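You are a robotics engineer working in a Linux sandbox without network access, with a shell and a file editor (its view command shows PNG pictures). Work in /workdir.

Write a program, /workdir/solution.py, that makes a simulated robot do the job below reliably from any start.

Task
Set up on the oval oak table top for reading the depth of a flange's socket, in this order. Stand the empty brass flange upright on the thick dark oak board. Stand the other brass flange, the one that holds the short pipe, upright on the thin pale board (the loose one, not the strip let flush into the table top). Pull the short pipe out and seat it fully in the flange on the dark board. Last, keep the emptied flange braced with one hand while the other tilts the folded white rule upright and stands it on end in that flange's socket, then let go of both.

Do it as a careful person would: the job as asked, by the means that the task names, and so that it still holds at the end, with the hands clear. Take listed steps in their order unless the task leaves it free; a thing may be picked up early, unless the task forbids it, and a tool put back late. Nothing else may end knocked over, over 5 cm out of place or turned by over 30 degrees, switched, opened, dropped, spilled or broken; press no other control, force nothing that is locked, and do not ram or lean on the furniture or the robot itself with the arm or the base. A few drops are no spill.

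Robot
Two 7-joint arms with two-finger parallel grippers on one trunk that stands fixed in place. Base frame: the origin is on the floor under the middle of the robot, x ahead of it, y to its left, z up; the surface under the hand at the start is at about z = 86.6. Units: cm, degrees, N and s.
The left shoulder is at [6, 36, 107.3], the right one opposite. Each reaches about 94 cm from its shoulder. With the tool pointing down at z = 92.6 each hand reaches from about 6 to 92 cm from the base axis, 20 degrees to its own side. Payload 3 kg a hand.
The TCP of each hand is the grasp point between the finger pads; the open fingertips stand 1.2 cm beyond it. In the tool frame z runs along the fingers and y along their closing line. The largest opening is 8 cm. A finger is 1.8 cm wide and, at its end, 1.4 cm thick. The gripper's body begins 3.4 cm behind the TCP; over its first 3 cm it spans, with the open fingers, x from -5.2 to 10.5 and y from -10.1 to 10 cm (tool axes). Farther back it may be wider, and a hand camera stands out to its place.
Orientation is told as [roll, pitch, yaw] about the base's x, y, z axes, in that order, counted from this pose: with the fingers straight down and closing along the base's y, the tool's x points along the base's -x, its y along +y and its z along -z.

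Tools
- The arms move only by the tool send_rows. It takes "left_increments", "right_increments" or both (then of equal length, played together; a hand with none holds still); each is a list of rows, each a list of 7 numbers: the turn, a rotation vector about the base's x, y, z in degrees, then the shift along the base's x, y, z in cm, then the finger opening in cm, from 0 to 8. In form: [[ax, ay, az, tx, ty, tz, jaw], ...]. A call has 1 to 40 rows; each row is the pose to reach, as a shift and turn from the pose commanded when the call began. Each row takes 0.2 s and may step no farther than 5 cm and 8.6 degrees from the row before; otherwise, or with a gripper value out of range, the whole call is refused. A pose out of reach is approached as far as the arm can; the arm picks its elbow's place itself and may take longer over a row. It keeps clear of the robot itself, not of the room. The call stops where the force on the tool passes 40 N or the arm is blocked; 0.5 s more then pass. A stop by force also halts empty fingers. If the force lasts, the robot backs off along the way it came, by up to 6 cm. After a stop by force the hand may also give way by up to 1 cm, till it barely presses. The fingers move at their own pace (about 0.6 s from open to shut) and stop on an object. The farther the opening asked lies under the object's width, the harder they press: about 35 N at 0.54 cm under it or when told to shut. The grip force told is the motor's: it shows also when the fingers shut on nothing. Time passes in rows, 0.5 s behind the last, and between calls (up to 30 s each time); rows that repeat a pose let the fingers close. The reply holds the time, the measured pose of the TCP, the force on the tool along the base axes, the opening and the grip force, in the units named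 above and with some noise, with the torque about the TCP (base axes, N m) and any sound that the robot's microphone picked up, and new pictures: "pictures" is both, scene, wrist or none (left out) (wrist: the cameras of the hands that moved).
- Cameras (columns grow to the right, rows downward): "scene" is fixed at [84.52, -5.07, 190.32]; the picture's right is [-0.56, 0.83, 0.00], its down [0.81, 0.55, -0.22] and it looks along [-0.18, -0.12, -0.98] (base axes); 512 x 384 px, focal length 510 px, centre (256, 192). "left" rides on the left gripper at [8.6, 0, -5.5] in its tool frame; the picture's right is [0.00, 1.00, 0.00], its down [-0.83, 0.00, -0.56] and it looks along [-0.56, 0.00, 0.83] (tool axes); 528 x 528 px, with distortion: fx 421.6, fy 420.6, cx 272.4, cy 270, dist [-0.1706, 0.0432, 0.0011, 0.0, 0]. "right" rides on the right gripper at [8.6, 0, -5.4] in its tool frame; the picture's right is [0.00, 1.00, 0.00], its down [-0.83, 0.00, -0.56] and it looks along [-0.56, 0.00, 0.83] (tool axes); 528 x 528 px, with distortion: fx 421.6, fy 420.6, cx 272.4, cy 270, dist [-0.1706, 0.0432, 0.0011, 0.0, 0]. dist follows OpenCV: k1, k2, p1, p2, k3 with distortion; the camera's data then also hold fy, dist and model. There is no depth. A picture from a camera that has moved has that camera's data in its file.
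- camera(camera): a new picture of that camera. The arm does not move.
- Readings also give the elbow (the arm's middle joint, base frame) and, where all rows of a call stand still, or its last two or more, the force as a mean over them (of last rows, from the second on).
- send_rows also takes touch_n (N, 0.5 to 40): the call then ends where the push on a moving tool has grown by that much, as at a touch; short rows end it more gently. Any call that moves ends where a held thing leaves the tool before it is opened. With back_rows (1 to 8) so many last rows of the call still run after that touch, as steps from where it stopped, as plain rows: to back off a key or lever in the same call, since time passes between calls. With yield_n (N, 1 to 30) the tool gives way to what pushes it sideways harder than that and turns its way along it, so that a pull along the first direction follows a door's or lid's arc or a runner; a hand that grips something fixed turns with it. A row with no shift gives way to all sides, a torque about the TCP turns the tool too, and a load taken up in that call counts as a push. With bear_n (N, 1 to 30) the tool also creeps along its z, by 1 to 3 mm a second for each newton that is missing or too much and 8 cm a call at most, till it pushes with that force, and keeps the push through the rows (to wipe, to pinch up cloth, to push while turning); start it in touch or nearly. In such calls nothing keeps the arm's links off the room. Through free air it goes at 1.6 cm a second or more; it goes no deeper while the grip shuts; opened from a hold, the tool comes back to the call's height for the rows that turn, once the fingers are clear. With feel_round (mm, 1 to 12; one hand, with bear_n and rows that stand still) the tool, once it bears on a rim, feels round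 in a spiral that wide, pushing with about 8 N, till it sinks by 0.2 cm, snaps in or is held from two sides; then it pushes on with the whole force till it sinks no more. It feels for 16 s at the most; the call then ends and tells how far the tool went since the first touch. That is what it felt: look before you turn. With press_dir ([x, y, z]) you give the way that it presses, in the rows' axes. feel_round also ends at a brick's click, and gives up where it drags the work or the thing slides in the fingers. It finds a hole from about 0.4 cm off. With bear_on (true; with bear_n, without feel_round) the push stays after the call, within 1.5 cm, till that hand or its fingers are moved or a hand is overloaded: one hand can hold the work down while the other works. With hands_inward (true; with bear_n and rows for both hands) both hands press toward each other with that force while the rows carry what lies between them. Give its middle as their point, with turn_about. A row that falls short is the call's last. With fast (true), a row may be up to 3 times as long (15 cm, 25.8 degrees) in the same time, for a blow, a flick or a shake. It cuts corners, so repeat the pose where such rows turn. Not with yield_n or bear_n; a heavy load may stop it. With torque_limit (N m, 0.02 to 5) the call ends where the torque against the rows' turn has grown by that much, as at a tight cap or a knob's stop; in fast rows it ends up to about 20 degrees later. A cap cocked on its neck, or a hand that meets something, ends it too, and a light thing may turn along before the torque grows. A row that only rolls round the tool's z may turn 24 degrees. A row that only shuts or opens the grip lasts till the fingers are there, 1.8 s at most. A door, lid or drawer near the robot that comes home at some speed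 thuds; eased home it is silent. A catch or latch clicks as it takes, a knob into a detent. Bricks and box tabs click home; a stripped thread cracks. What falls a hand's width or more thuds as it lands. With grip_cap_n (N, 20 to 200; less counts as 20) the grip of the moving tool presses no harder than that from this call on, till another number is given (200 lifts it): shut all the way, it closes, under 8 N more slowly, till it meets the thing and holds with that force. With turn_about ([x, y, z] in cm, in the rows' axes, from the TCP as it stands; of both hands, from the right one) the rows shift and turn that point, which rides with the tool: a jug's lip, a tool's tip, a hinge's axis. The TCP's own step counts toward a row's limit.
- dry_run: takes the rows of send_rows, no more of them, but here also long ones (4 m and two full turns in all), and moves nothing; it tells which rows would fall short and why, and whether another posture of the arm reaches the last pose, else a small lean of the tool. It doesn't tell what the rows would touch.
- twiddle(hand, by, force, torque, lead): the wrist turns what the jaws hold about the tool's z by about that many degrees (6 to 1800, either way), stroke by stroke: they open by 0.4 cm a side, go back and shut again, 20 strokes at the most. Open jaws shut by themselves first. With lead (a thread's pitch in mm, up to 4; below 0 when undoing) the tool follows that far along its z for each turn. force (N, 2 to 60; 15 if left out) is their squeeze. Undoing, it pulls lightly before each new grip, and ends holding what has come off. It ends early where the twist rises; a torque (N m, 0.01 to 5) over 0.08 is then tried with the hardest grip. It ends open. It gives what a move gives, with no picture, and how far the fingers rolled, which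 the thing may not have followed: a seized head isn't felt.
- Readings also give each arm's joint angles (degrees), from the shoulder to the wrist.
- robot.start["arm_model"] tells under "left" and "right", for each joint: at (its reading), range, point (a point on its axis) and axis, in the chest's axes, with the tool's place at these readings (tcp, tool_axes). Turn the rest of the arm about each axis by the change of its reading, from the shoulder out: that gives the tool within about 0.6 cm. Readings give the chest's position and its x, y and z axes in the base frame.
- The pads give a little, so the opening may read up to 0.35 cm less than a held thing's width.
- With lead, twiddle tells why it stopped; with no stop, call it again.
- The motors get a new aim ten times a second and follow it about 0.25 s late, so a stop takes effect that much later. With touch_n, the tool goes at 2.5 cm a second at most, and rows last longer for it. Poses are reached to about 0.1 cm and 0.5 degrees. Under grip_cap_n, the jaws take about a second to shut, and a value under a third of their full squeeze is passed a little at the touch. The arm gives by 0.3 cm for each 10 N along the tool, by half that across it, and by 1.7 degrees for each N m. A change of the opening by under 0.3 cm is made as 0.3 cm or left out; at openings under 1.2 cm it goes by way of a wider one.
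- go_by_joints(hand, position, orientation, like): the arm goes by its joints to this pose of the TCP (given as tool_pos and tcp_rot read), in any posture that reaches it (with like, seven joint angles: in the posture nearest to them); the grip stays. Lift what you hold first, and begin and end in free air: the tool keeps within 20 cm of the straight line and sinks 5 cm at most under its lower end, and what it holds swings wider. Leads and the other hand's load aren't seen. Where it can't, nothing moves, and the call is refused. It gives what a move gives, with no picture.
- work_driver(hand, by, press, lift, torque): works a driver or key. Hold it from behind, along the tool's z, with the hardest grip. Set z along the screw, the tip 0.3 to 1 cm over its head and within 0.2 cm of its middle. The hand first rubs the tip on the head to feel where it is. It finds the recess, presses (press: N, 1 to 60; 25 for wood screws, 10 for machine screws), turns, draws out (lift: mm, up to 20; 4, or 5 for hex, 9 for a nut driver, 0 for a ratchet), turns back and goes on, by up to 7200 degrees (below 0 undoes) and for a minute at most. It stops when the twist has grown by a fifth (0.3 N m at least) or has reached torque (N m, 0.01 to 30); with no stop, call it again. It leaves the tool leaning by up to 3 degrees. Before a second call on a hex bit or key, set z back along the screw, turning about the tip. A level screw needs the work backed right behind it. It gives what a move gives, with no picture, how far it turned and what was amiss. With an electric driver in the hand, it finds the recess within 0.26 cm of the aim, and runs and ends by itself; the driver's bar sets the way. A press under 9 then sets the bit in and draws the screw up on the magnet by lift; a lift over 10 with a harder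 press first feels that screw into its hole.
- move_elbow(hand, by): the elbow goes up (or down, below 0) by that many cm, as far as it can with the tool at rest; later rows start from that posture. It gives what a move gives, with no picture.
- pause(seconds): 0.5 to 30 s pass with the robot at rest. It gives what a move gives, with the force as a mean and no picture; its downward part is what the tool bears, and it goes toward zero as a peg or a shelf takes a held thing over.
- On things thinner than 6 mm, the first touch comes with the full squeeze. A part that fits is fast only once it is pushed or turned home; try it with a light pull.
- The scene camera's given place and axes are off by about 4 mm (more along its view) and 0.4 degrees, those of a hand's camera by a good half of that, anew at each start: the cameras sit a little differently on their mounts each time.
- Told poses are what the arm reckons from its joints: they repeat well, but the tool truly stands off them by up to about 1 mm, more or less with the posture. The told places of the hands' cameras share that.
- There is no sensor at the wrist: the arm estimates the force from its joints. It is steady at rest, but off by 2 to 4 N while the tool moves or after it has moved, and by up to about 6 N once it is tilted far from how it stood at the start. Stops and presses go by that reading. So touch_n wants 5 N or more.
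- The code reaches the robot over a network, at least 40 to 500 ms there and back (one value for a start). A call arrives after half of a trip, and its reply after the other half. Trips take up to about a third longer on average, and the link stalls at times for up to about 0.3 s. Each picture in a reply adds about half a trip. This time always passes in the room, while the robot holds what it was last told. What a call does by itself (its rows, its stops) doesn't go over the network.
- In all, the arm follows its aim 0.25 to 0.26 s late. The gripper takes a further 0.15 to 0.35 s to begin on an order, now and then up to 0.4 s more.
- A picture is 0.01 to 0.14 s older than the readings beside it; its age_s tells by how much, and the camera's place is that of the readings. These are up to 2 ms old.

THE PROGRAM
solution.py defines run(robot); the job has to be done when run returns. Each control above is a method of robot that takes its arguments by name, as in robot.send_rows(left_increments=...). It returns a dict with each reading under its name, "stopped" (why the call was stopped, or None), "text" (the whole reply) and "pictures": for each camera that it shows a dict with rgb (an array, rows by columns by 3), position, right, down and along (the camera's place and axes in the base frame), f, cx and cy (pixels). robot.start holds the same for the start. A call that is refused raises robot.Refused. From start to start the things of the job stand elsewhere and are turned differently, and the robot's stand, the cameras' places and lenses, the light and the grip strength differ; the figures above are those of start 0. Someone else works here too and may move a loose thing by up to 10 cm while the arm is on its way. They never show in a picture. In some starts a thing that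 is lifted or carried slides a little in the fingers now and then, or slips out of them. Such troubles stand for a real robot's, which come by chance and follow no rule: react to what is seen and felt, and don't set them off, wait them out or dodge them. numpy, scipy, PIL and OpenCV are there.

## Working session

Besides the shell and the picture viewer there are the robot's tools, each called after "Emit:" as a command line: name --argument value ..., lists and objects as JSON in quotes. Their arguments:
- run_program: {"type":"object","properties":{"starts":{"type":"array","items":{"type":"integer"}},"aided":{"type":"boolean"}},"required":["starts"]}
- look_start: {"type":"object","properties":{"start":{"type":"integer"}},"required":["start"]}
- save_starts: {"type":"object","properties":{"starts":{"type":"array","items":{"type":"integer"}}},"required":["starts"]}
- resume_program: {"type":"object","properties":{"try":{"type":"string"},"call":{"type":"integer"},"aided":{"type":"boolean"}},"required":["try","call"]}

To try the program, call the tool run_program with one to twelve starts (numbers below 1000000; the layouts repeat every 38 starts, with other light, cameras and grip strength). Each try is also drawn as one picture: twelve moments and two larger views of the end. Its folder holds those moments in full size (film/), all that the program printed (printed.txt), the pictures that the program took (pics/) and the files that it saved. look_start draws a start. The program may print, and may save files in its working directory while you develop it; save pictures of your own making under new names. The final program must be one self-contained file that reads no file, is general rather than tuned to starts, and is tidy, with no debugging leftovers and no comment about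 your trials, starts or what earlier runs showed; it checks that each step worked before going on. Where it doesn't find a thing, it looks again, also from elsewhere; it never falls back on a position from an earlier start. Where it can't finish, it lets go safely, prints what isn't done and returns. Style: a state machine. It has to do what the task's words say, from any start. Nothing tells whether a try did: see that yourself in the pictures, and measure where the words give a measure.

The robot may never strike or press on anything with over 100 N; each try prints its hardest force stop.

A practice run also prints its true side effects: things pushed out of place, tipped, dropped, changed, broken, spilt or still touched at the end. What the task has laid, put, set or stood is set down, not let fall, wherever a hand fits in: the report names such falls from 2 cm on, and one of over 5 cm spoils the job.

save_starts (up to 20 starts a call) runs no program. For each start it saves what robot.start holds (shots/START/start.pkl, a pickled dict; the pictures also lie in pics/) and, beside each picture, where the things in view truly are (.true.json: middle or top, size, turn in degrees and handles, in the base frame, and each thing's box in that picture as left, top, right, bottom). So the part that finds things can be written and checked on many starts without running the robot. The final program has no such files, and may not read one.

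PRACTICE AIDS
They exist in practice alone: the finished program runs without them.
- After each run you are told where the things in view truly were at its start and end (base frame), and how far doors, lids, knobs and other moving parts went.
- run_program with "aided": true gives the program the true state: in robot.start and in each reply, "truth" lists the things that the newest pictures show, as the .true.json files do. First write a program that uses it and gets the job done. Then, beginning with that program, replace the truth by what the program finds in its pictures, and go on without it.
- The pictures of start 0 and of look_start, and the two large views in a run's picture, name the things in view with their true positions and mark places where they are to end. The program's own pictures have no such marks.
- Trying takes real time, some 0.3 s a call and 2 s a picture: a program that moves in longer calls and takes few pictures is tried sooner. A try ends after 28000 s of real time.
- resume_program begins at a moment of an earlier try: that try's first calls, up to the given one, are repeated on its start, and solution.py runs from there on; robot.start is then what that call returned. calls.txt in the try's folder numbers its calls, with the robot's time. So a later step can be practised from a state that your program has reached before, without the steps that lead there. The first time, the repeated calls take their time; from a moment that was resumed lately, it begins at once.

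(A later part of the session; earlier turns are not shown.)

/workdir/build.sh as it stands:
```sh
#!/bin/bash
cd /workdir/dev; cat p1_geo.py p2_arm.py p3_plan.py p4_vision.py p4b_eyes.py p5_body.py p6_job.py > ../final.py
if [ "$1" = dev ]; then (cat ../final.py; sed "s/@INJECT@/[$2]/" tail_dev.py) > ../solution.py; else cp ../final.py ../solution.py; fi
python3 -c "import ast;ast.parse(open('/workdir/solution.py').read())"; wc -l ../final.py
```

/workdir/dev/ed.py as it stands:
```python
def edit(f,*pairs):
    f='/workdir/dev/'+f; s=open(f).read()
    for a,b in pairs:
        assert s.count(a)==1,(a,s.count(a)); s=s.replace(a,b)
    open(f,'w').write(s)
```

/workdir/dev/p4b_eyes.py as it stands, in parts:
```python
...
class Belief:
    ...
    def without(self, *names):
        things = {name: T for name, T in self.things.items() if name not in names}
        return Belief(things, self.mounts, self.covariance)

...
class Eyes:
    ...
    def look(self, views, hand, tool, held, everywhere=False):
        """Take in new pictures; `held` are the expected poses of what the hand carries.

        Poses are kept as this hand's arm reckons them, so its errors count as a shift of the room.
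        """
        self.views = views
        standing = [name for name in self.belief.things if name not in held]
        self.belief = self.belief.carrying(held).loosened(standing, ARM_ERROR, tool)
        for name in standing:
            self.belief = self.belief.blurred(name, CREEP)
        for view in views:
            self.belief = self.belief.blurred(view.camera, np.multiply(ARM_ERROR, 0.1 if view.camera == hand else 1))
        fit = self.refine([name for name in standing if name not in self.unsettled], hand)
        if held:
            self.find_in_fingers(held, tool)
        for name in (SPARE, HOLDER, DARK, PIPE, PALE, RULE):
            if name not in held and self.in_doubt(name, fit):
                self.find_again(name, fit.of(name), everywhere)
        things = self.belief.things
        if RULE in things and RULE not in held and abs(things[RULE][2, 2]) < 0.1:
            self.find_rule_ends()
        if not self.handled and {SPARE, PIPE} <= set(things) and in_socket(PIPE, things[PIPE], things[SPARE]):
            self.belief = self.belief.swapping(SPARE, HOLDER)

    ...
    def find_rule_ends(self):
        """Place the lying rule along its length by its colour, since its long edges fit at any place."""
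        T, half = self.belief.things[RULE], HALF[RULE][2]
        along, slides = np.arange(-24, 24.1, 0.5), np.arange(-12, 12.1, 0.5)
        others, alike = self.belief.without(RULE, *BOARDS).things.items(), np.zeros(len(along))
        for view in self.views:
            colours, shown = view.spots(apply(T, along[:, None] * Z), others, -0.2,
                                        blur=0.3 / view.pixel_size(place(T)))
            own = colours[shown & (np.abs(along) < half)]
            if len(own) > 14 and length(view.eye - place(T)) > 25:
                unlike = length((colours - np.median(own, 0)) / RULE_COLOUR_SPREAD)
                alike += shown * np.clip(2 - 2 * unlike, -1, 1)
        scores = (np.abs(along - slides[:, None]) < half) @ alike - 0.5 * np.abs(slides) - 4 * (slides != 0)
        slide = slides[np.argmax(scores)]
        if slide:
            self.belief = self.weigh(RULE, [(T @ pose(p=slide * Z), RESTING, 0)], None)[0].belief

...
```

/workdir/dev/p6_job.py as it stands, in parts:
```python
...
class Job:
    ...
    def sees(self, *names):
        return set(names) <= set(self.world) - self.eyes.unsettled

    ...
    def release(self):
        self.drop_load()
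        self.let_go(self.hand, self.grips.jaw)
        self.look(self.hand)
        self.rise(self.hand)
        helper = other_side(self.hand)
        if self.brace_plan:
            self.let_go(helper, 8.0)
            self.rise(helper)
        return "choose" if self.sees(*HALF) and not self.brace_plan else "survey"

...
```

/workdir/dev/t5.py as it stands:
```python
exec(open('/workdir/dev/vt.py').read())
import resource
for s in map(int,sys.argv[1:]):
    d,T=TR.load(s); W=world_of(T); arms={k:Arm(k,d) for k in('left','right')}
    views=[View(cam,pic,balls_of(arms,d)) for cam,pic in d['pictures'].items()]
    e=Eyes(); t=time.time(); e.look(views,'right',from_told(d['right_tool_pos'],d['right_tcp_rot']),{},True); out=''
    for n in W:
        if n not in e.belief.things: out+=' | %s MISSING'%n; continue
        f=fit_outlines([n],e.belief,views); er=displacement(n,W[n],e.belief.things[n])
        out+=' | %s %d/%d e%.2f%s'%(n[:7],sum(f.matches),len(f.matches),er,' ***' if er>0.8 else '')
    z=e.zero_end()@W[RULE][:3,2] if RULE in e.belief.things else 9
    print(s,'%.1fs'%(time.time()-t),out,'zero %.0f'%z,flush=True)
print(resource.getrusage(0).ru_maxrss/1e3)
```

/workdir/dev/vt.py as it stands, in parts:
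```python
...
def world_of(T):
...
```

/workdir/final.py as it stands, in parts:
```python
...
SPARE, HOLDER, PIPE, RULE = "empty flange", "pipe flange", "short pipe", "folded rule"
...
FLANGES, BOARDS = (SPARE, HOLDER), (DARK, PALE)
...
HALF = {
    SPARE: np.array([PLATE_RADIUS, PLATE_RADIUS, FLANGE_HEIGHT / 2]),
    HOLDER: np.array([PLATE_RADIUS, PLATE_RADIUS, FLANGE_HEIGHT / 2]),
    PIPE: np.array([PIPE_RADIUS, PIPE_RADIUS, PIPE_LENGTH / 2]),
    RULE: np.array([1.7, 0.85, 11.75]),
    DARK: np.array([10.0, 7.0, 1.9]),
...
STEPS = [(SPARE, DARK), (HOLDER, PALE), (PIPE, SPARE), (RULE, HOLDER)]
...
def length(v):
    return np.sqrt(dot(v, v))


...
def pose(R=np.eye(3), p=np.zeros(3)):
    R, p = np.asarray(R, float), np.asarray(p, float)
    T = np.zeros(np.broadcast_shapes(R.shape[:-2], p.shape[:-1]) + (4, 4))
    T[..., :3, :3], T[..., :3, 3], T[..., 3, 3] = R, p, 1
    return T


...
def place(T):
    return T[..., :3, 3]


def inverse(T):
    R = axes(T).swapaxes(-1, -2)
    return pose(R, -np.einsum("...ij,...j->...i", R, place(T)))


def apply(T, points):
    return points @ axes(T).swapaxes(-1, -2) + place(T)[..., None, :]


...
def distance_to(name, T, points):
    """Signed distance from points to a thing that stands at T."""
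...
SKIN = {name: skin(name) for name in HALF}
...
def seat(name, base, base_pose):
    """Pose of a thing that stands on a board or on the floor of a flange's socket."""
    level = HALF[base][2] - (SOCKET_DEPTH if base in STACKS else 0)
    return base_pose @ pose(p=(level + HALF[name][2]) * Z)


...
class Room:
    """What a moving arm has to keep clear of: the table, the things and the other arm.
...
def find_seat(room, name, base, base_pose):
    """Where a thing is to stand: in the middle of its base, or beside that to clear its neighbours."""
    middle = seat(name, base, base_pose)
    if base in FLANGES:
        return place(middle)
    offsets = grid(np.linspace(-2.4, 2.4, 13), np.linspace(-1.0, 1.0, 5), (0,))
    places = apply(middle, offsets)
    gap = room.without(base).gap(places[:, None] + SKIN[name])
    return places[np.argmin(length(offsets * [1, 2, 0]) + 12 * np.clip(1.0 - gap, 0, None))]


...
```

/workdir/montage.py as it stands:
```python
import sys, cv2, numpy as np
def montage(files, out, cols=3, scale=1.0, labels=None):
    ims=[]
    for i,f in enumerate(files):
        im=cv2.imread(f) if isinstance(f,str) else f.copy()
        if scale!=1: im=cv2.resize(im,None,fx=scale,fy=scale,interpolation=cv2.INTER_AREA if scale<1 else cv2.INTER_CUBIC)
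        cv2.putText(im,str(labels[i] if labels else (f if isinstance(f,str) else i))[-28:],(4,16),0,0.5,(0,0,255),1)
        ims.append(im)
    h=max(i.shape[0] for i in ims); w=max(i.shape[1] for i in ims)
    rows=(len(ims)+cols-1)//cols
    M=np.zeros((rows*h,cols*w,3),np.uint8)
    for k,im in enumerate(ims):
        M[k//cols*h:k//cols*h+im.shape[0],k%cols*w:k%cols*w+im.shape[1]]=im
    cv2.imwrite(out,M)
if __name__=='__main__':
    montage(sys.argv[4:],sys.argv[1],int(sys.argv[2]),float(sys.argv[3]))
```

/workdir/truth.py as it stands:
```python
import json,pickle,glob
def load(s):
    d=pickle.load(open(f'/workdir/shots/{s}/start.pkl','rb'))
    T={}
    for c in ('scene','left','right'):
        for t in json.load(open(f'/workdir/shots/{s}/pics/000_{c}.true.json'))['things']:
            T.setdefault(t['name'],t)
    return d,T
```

View /workdir/view/look.png

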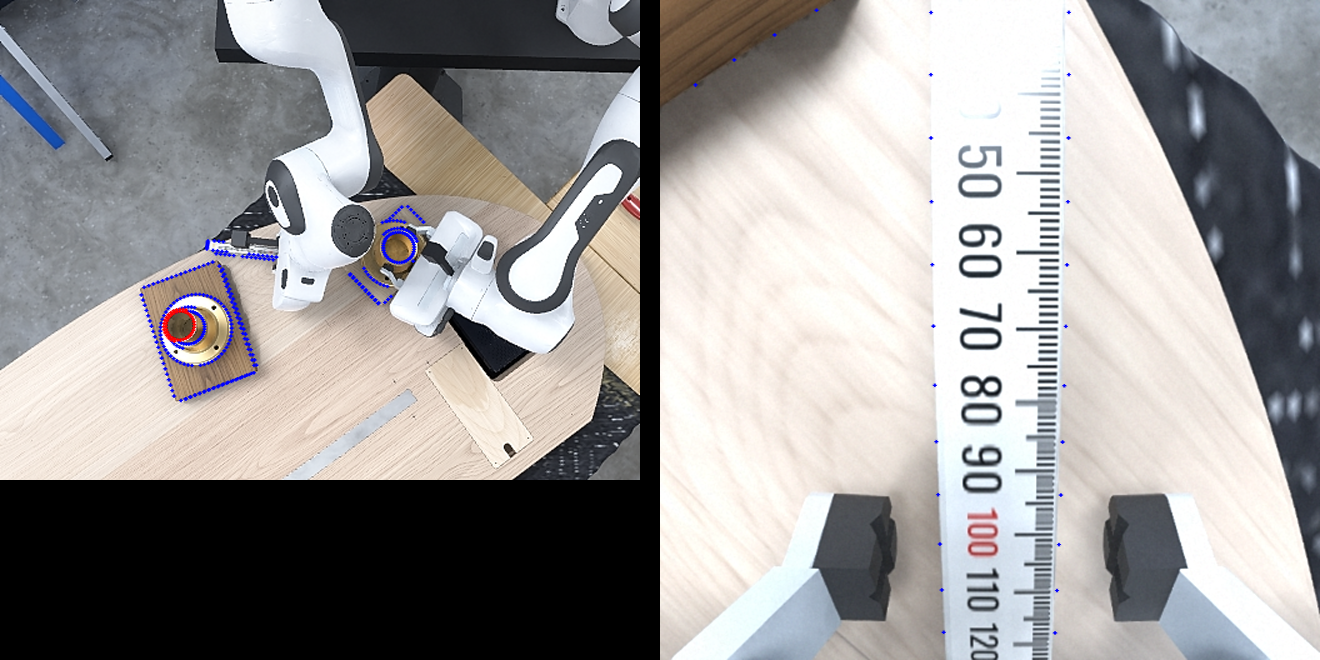

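```bash
cd /workdir; export OMP_NUM_THREADS=1 OPENBLAS_NUM_THREADS=1; cat > /tmp/e.py <<'EOF'
exec(open('/workdir/dev/ed.py').read())
edit('p4b_eyes.py',
('if RULE in things and RULE not in held and abs','if everywhere and RULE in things and abs'),
('if len(own) > 14 and length(view.eye - place(T)) > 25:','if len(own) > 14:'))
edit('p6_job.py',
('return "choose" if self.sees(*HALF) and not self.brace_plan else "survey"','return "choose" if self.sees(*HALF) and self.name in FLANGES else "survey"'))
EOF
python3 /tmp/e.py; ./build.sh dev; python3 dev/rp.py '011_start1[236]' | tail -4; (python3 dev/t5.py $(seq 0 19) > /tmp/a.txt & python3 dev/t5.py $(seq 20 39) > /tmp/b.txt; wait); cat /tmp/a.txt /tmp/b.txt | sed 's/.*\(folded.*\)/\1/' | tr '\n' ';'; grep -c -E '\*\*\*|MISS' /tmp/a.txt /tmp/b.txt
```

```text
1859 ../final.py
011_start16 mount [ 0.12 -0.07 -0.32] again 5:empty  10:pipe f 10:short  16:short  24:folded
  bad []
  pipe-flange [[-0.03, -0.04, 0.12]]
{} err 0.135  support 0.899 rel rms [0.07 0.03 0.1 ] bad 0 again 18
folded  44/52 e0.10 zero -1;folded  40/48 e0.32 zero -1;folded  31/39 e0.43 zero -1;folded  49/58 e0.39 zero -1;folded  64/68 e0.47 zero -1;folded  35/39 e0.44 zero -1;folded  43/45 e0.30 zero -1;folded  52/60 e0.49 zero -1;folded  46/58 e0.10 zero -1;folded  36/42 e0.17 zero -1;folded  52/58 e0.48 zero -1;folded  44/52 e0.30 zero -1;folded  45/54 e0.18 zero -1;folded  45/54 e0.34 zero -1;folded  52/56 e0.29 zero -1;folded  60/69 e0.16 zero -1;folded  42/49 e0.12 zero -1;folded  40/54 e0.08 zero -1;folded  47/56 e0.18 zero -1;folded  52/63 e0.37 zero -1;185.26;folded  42/58 e0.42 zero -1;folded  52/60 e0.48 zero -1;folded  56/64 e0.31 zero -1;folded  49/54 e0.18 zero -1;folded  51/57 e0.15 zero -1;folded  47/56 e0.43 zero -1;folded  50/58 e0.16 zero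 -1;folded  52/56 e0.42 zero -1;folded  58/61 e0.19 zero -1;folded  35/39 e0.57 zero -1;folded  52/54 e0.31 zero -1;folded  47/50 e0.22 zero -1;folded  48/56 e0.28 zero -1;folded  47/52 e0.44 zero -1;folded  58/67 e0.23 zero -1;folded  57/62 e0.09 zero -1;folded  48/54 e0.07 zero -1;folded  70/74 e0.18 zero -1;folded  52/60 e0.17 zero -1;folded  51/56 e0.50 zero -1;188.064;/tmp/a.txt:0
/tmp/b.txt:0
```

Emit:
resume_program --try "010_start4" --call 16 --aided true

```text
start 4: the program crashed; ended at 47 s after 0 calls; force stops 0; side effects: none; picture: runs/015_start4/film.png
truly, at the start (base frame, cm): spare flange middle [94.2, -24.2, 93.6], turned -164.0 degrees; dark oak sample middle [74.5, -38.7, 92.3], turned -46.0 degrees; pipe flange middle [87.5, 0.0, 93.6], turned -105.0 degrees; thin test board middle [64.4, -4.9, 91.0], turned -45.0 degrees; short pipe middle [87.5, 0.0, 97.1], turned -125.0 degrees; spare flange socket top [94.2, -24.2, 91.2], turned -176.0 degrees; folding rule middle [60.7, -18.2, 92.1], turned -77.0 degrees; flange socket top [87.5, 0.0, 91.3], turned -135.0 degrees; wireless charger middle [75.3, 12.0, 88.5], turned -143.0 degrees; foam mounting pad middle [75.2, 12.0, 87.2], turned -143.0 degrees
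truly, at the end (base frame, cm): spare flange middle [100.2, -30.1, 93.6], turned -164.0 degrees; dark oak sample middle [74.5, -38.7, 92.3], turned -46.0 degrees; pipe flange middle [87.5, 0.0, 93.6], turned -105.0 degrees; thin test board middle [64.4, -4.9, 91.0], turned -45.0 degrees; short pipe middle [87.5, 0.0, 97.1], turned -125.0 degrees; spare flange socket top [100.2, -30.1, 91.2], turned -176.0 degrees; folding rule middle [60.7, -18.2, 92.1], turned -77.0 degrees; flange socket top [87.5, 0.0, 91.3], turned -135.0 degrees; oak table top middle [104.0, -41.9, 88.5], turned -143.0 degrees; wireless charger middle [75.3, 12.0, 88.5], turned -143.0 degrees; plywood cover plate middle [89.9, 9.9, 90.1], turned -143.0 degrees; foam mounting pad middle [75.2, 12.0, 87.2], turned -143.0 degrees; paint brush middle [59.0, 47.0, 86.8], turned 45.0 degrees
Traceback (most recent call last):
  File "solution.py", line 1876, in run
    rng=np.random.default_rng(int(robot.start['pictures']['scene']['rgb'].sum())); INJ={n:rng.uniform(a,b) for n,a,b in INJECT}
                                  ~~~~~~~~~~~~~~~~~~~~~~~^^^^^^^^^
KeyError: 'scene'
```

```bash
cd /workdir; sed -i "s/int(robot.start\['pictures'\]\['scene'\]\['rgb'\].sum())/int(1e4*sum(robot.start['right_joint angles'])%1e6)/" dev/tail_dev.py; ./build.sh dev
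```

```text
1859 ../final.py
```

Emit:
resume_program --try "010_start4" --call 16 --aided true

```text
start 4: the program ran to its end; ended at 336 s after 119 calls; force stops 0; side effects: none; picture: runs/016_start4/film.png
truly, at the start (base frame, cm): spare flange middle [94.2, -24.2, 93.6], turned -164.0 degrees; dark oak sample middle [74.5, -38.7, 92.3], turned -46.0 degrees; pipe flange middle [87.5, 0.0, 93.6], turned -105.0 degrees; thin test board middle [64.4, -4.9, 91.0], turned -45.0 degrees; short pipe middle [87.5, 0.0, 97.1], turned -125.0 degrees; spare flange socket top [94.2, -24.2, 91.2], turned -176.0 degrees; folding rule middle [60.7, -18.2, 92.1], turned -77.0 degrees; flange socket top [87.5, 0.0, 91.3], turned -135.0 degrees; wireless charger middle [75.3, 12.0, 88.5], turned -143.0 degrees; foam mounting pad middle [75.2, 12.0, 87.2], turned -143.0 degrees
truly, at the end (base frame, cm): spare flange middle [74.4, -38.8, 97.4], turned -163.0 degrees; dark oak sample middle [74.5, -38.7, 92.3], turned -46.0 degrees; pipe flange middle [65.9, -5.7, 94.8], turned -73.0 degrees; thin test board middle [64.4, -4.9, 91.0], turned -45.0 degrees; short pipe middle [74.3, -38.9, 100.9], turned -93.0 degrees; spare flange socket top [74.4, -38.8, 95.0], turned -175.0 degrees; folding rule middle [65.9, -5.6, 104.2], turned 25.0 degrees; flange socket top [65.9, -5.7, 92.5], turned -103.0 degrees; wireless charger middle [75.3, 12.0, 88.5], turned -143.0 degrees; foam mounting pad middle [75.2, 12.0, 87.2], turned -143.0 degrees; paint brush middle [59.0, 47.0, 86.8], turned 45.0 degrees
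All four steps are done.
cpu 41 s, 260 MB, 30 looks
```

```bash
cd /workdir; cut -c1-230 runs/016_start4/trace.txt | head -60
```

```text
== survey None right cpu 0
  t49.2 go_by_joints right 0  [75.19, -28.6, 123.92] F [0.4, 0.5, -0.3] w 8.0 0.0  
  t50.7 go_by_joints right 0  [57.06, -30.86, 129.94] F [1.2, 1.2, -1.0] w 8.0 0.1  
  t52.3 go_by_joints right 0  [57.05, -31.01, 129.95] F [1.1, 1.7, -0.8] w 8.0 0.1  
  t53.2 send_rows right 1  [57.05, -31.0, 129.97] F [0.9, 1.5, -0.8] w 8.0 0.1  
       again empty flange found  0.8s
       again pipe flange found  0.7s
       again dark board found  1.2s
       again short pipe found  0.1s
       again pale board found  5.1s
       again folded rule found  2.6s
     look 0 ['s', 'r', 'l']  | empty 64/68 e0.55 | hold 41/45 e0.46 | dark 71/72 e0.48 | tube 31/33 e0.54 | pale 62/72 e0.32 | rule 72/85 e0.47
== choose None right cpu 11
== draw_near empty flange left cpu 11
  t67.5 go_by_joints right 0  [75.23, -31.09, 123.38] F [1.1, 0.3, 0.8] w 8.0 0.1  
  t70.0 go_by_joints right 0  [88.46, -27.44, 116.03] F [-1.9, 1.6, 0.9] w 8.0 0.1  
  t72.2 send_rows right 7  [88.41, -27.37, 101.71] F [0.5, 0.6, -0.6] w 0.0 15.7  
  t73.1 send_rows right 1  [88.4, -27.37, 101.74] F [0.1, 0.7, -0.2] w 0.0 16.3  
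       again folded rule found  0.0s
     look 1 ['s', 'r']  | empty 42/47 e0.22 (0.02 -0.21 0.02 tilt 0.0/0) | hold 15/18 e0.17 | dark 13/14 e0.27 | tube 14/14 e0.34 | pale 24/24 e0.12 | rule 7/10 e0.23
  t79.7 send_rows right 25 {'touch_n': 12} [95.09, -28.85, 93.4] F [-2.0, 0.7, 1.5] w 0.0 15.7  
  t80.5 send_rows right 1  [95.08, -28.86, 93.38] F [-1.9, 0.5, 1.3] w 0.0 15.7  
     look 2 ['s', 'r']  | empty 36/38 e0.23 (0.05 -0.19 0.10 tilt 0.0/0) | hold 15/18 e0.21 | dark 13/13 e0.23 | tube 14/14 e0.36 | pale 24/24 e0.05 | rule 14/18 e0.19
  t82.9 send_rows right 5 {'touch_n': 7} [95.09, -28.85, 92.84] F [-2.9, 0.3, 1.9] w 0.0 15.7 stopped in row 5 (right hand): the force on the tool changed by as much as was asked; the commanded pose now lies on the row's line, as 
  t87.8 send_rows right 21 {'bear_n': 18} [91.48, -29.01, 92.82] F [9.3, 1.7, 17.6] w 0.0 15.8  
       truth empty flange [96.7, -30.2, 93.6] -164.0 0 [90.4, 96.9] in hand [ 4.5 -0.2  2.9]
== recover empty flange right cpu 13
  t89.9 pause right 0  [91.47, -29.01, 92.82] F [9.2, 1.6, 17.7] w 0.0 15.4  
  t94.0 send_rows right 17  [84.09, -27.32, 101.07] F [0.2, -0.3, 0.7] w 0.0 15.6  
       truth empty flange [96.5, -30.2, 93.6] -163.0 0 [90.4, 96.9] in hand [ 4.9 -0.5 13.9]
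  t96.1 send_rows right 7  [84.13, -27.32, 115.99] F [-1.4, 2.4, -0.5] w 0.0 15.8  
  t97.8 send_rows right 2  [84.12, -27.31, 115.97] F [-1.6, 2.6, -0.4] w 8.0 0.0  
  t98.8 send_rows left 2  [55.99, 24.99, 124.0] F [1.0, 2.0, 0.9] w 8.0 0.0  
== survey empty flange right cpu 13
  t101.3 go_by_joints right 0  [73.06, -32.07, 122.97] F [0.2, -1.1, -0.1] w 8.0 0.0  
  t103.7 go_by_joints right 0  [56.95, -31.04, 129.98] F [1.0, -0.4, -1.1] w 8.0 0.2  
  t104.6 go_by_joints right 0  [56.95, -31.04, 129.98] F [1.0, -0.4, -1.0] w 8.0 0.1  
  t105.5 send_rows right 1  [56.95, -31.04, 129.98] F [0.9, -0.4, -1.0] w 8.0 0.2  
       again empty flange found  0.1s
     look 3 ['s', 'r', 'l']  | empty 65/68 e0.28 (0.04 -0.27 0.01 tilt 0.0/0) | hold 40/45 e0.20 | dark 71/72 e0.29 | tube 32/34 e0.36 | pale 63/72 e0.16 | rule 76/85 e0.27
== choose empty flange right cpu 14
== approach empty flange right cpu 14
  t109.0 go_by_joints right 0  [75.35, -25.6, 121.4] F [-0.5, -0.2, -1.9] w 8.0 0.1  
  t111.2 go_by_joints right 0  [89.06, -38.05, 115.98] F [-0.4, -0.7, -1.2] w 8.0 0.0  
  t112.0 go_by_joints right 0  [89.08, -38.02, 116.03] F [-0.5, -1.2, -0.5] w 8.0 0.0  
  t114.3 send_rows right 8  [89.04, -37.92, 99.49] F [-0.9, -1.1, -1.1] w 8.0 0.1  
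  t115.2 send_rows right 1  [89.03, -37.92, 99.5] F [-0.5, -1.1, -1.0] w 8.0 0.2  
     look 4 ['s', 'r']  | empty 51/52 e0.23 (0.00 -0.22 0.05 tilt 0.0/0) | hold 16/18 e0.16 | dark 10/10 e0.26 | tube 14/14 e0.32 | pale 24/24 e0.12 | rule 24/27 e0.22
== grasp empty flange right cpu 15
  t121.7 send_rows right 25 {'touch_n': 12} [96.14, -30.87, 95.04] F [-1.0, -1.3, -1.5] w 8.0 0.2  
  t122.6 send_rows right 1  [96.14, -30.83, 95.01] F [-0.9, -1.2, -1.9] w 8.0 0.0  
     look 5 ['s', 'r']  | empty 25/27 e0.23 (0.03 -0.21 0.09 tilt 0.0/0) | hold 16/18 e0.18 | dark 7/7 e0.23 | tube 14/14 e0.32 | pale 24/24 e0.07 | rule 23/27 e0.20
  t125.2 send_rows right 2  [96.11, -30.81, 95.01] F [-0.6, -1.2, -2.2] w 6.49 19.9  
== lift empty flange right cpu 15
  t126.7 send_rows right 4  [96.12, -30.78, 97.48] F [-0.5, -0.4, -8.7] w 6.49 20.3  
       truth empty flange [96.6, -30.3, 96.1] -163.0 0 [92.8, 99.4] in hand [-1.   0.   1.2]
  t127.6 send_rows right 1  [96.13, -30.8, 97.51] F [-0.5, -0.4, -8.3] w 6.49 20.0  
     look 6 ['s', 'r']  | empty 27/27 e0.17 (-0.11 -0.10 0.08 tilt 0.5/0) | hold 15/18 e0.07 | dark 6/6 e0.22 | tube 14/14 e0.21 | pale 24/24 e0.15 | rule 24/27 e0.21
== carry empty flange right cpu 16
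  t133.5 send_rows right 21  [73.86, -39.36, 101.4] F [-1.8, -2.2, -7.1] w 6.49 20.0  
```

View /workdir/runs/016_start4/film.png

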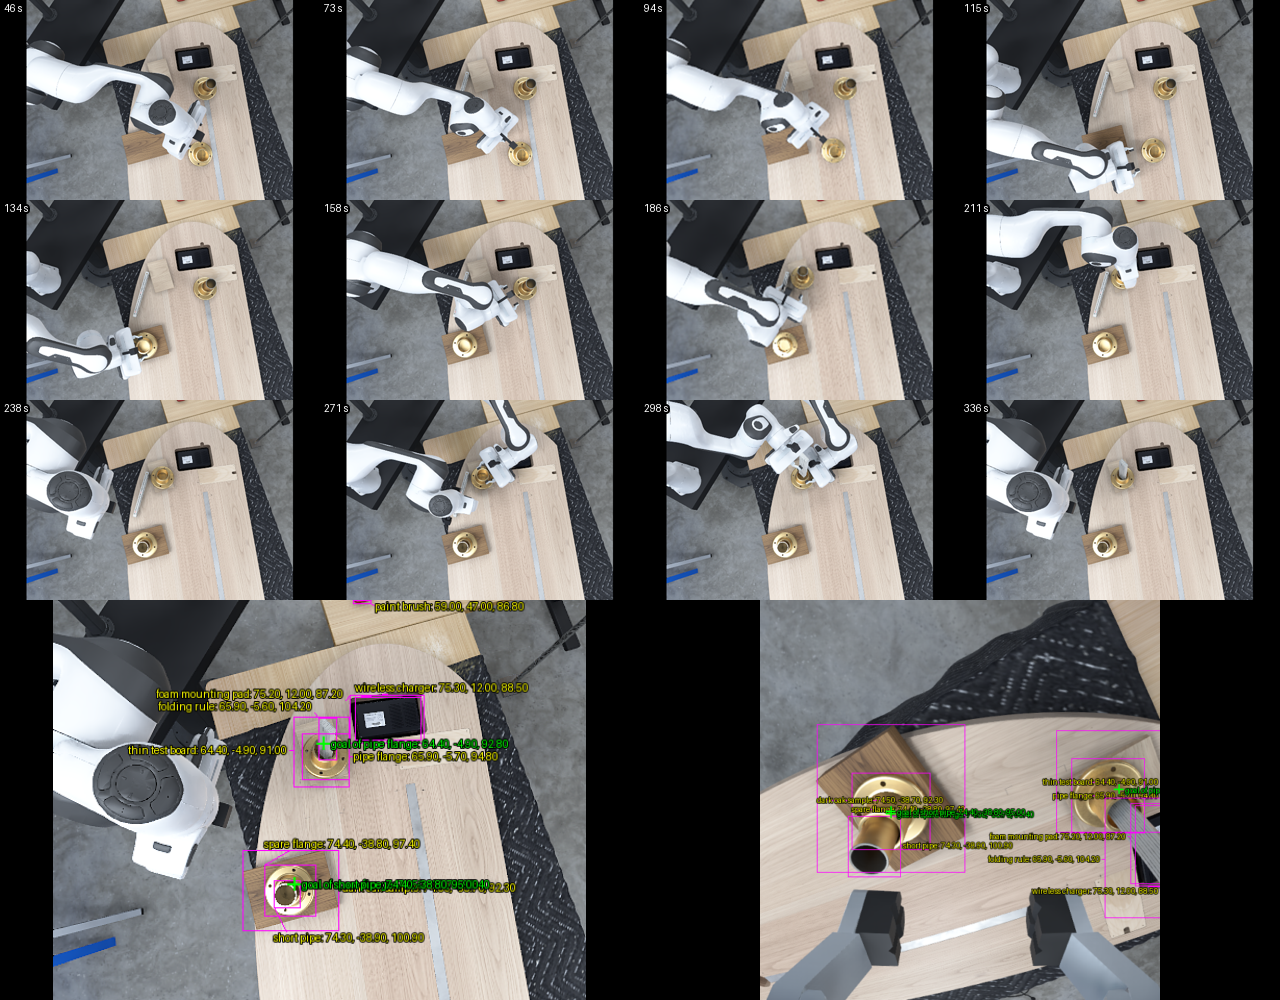

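```bash
cd /workdir; export OMP_NUM_THREADS=1 OPENBLAS_NUM_THREADS=1; cat > dev/t18.py <<'EOF'
exec(open('/workdir/dev/vt.py').read())
far=(np.array([[0,0,500.]]),np.array([1.]))
for s in range(38):
    d,T=TR.load(s); W=world_of(T); out=''
    for name,base in STEPS[:2]:
        room=Room(W.items(),far).without(name,*([PIPE] if name==HOLDER else []))
        p=find_seat(room,name,base,W[base]); mid=seat(name,base,W[base])
        g=lambda q: min((distance_to(n,t,q+SKIN[name]).min(),n) for n,t in room.without(base).things)
        off=apply(inverse(mid),p[None])[0]
        if length(off)>0.05: out+=' | %s off %s gap mid %.1f (%s) -> %.1f'%(name,off[:2],*g(place(mid)),g(p)[0])
        W[name]=pose(p=p)
        if name==HOLDER: W[PIPE]=seat(PIPE,HOLDER,W[HOLDER])
    if out: print(s,out)
EOF
python3 dev/t18.py
```

```text
4  | pipe flange off [1.6 0.5] gap mid -0.1 (folded rule) -> 1.2
17  | pipe flange off [0.4 0. ] gap mid 1.0 (folded rule) -> 1.2
```

```bash
cd /workdir; export OMP_NUM_THREADS=1 OPENBLAS_NUM_THREADS=1; cat > /tmp/e.py <<'EOF'
exec(open('/workdir/dev/ed.py').read())
edit('p3_plan.py',
('np.linspace(-2.4, 2.4, 13), np.linspace(-1.0, 1.0, 5)','np.linspace(-2.4, 2.4, 25), np.linspace(-1.0, 1.0, 9)'),
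('12 * np.clip(1.0 - gap, 0, None))]','12 * np.clip(0.8 - gap, 0, None))]'))
EOF
python3 /tmp/e.py; python3 dev/t18.py; ./build.sh dev; awk 'length>110{print FILENAME": "FNR": "length}' dev/p?_*.py dev/p4b_eyes.py; python3 - <<'EOF'
import ast,re,collections
src=open('/workdir/final.py').read(); t=ast.parse(src)
names=collections.Counter(re.findall(r'[A-Za-z_]\w*',src))
defs=set()
for n in ast.walk(t):
    if isinstance(n,(ast.FunctionDef,ast.ClassDef)): defs.add(n.name)
    if isinstance(n,ast.Name) and isinstance(n.ctx,ast.Store): defs.add(n.id)
    if isinstance(n,ast.Attribute) and isinstance(n.ctx,ast.Store): defs.add(n.attr)
    if isinstance(n,ast.arg): defs.add(n.arg)
print([d for d in defs if names[d]<2])
for f in ast.walk(t):
    if isinstance(f,ast.FunctionDef):
        st={n.id for n in ast.walk(f) if isinstance(n,ast.Name) and isinstance(n.ctx,ast.Store)}|{a.arg for a in f.args.args}
        ld={n.id for n in ast.walk(f) if isinstance(n,ast.Name) and isinstance(n.ctx,ast.Load)}
        if st-ld-{'_'}: print(f.name,st-ld-{'_'})
EOF
```

```text
4  | pipe flange off [1.  0.5] gap mid -0.1 (folded rule) -> 0.8
1859 ../final.py
dev/p1_geo.py: 239: 112
dev/p1_geo.py: 241: 118
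dev/p3_plan.py: 29: 115
dev/p3_plan.py: 205: 113
dev/p4_vision.py: 26: 111
dev/p4_vision.py: 101: 114
dev/p4_vision.py: 117: 113
dev/p4_vision.py: 162: 118
dev/p4_vision.py: 171: 113
dev/p6_job.py: 383: 121
dev/p6_job.py: 437: 111
dev/p4b_eyes.py: 149: 111
dev/p4b_eyes.py: 248: 111
dev/p4b_eyes.py: 270: 112
dev/p4b_eyes.py: 339: 117
dev/p4b_eyes.py: 354: 111
dev/p4b_eyes.py: 364: 111
dev/p4b_eyes.py: 403: 123
[]
```

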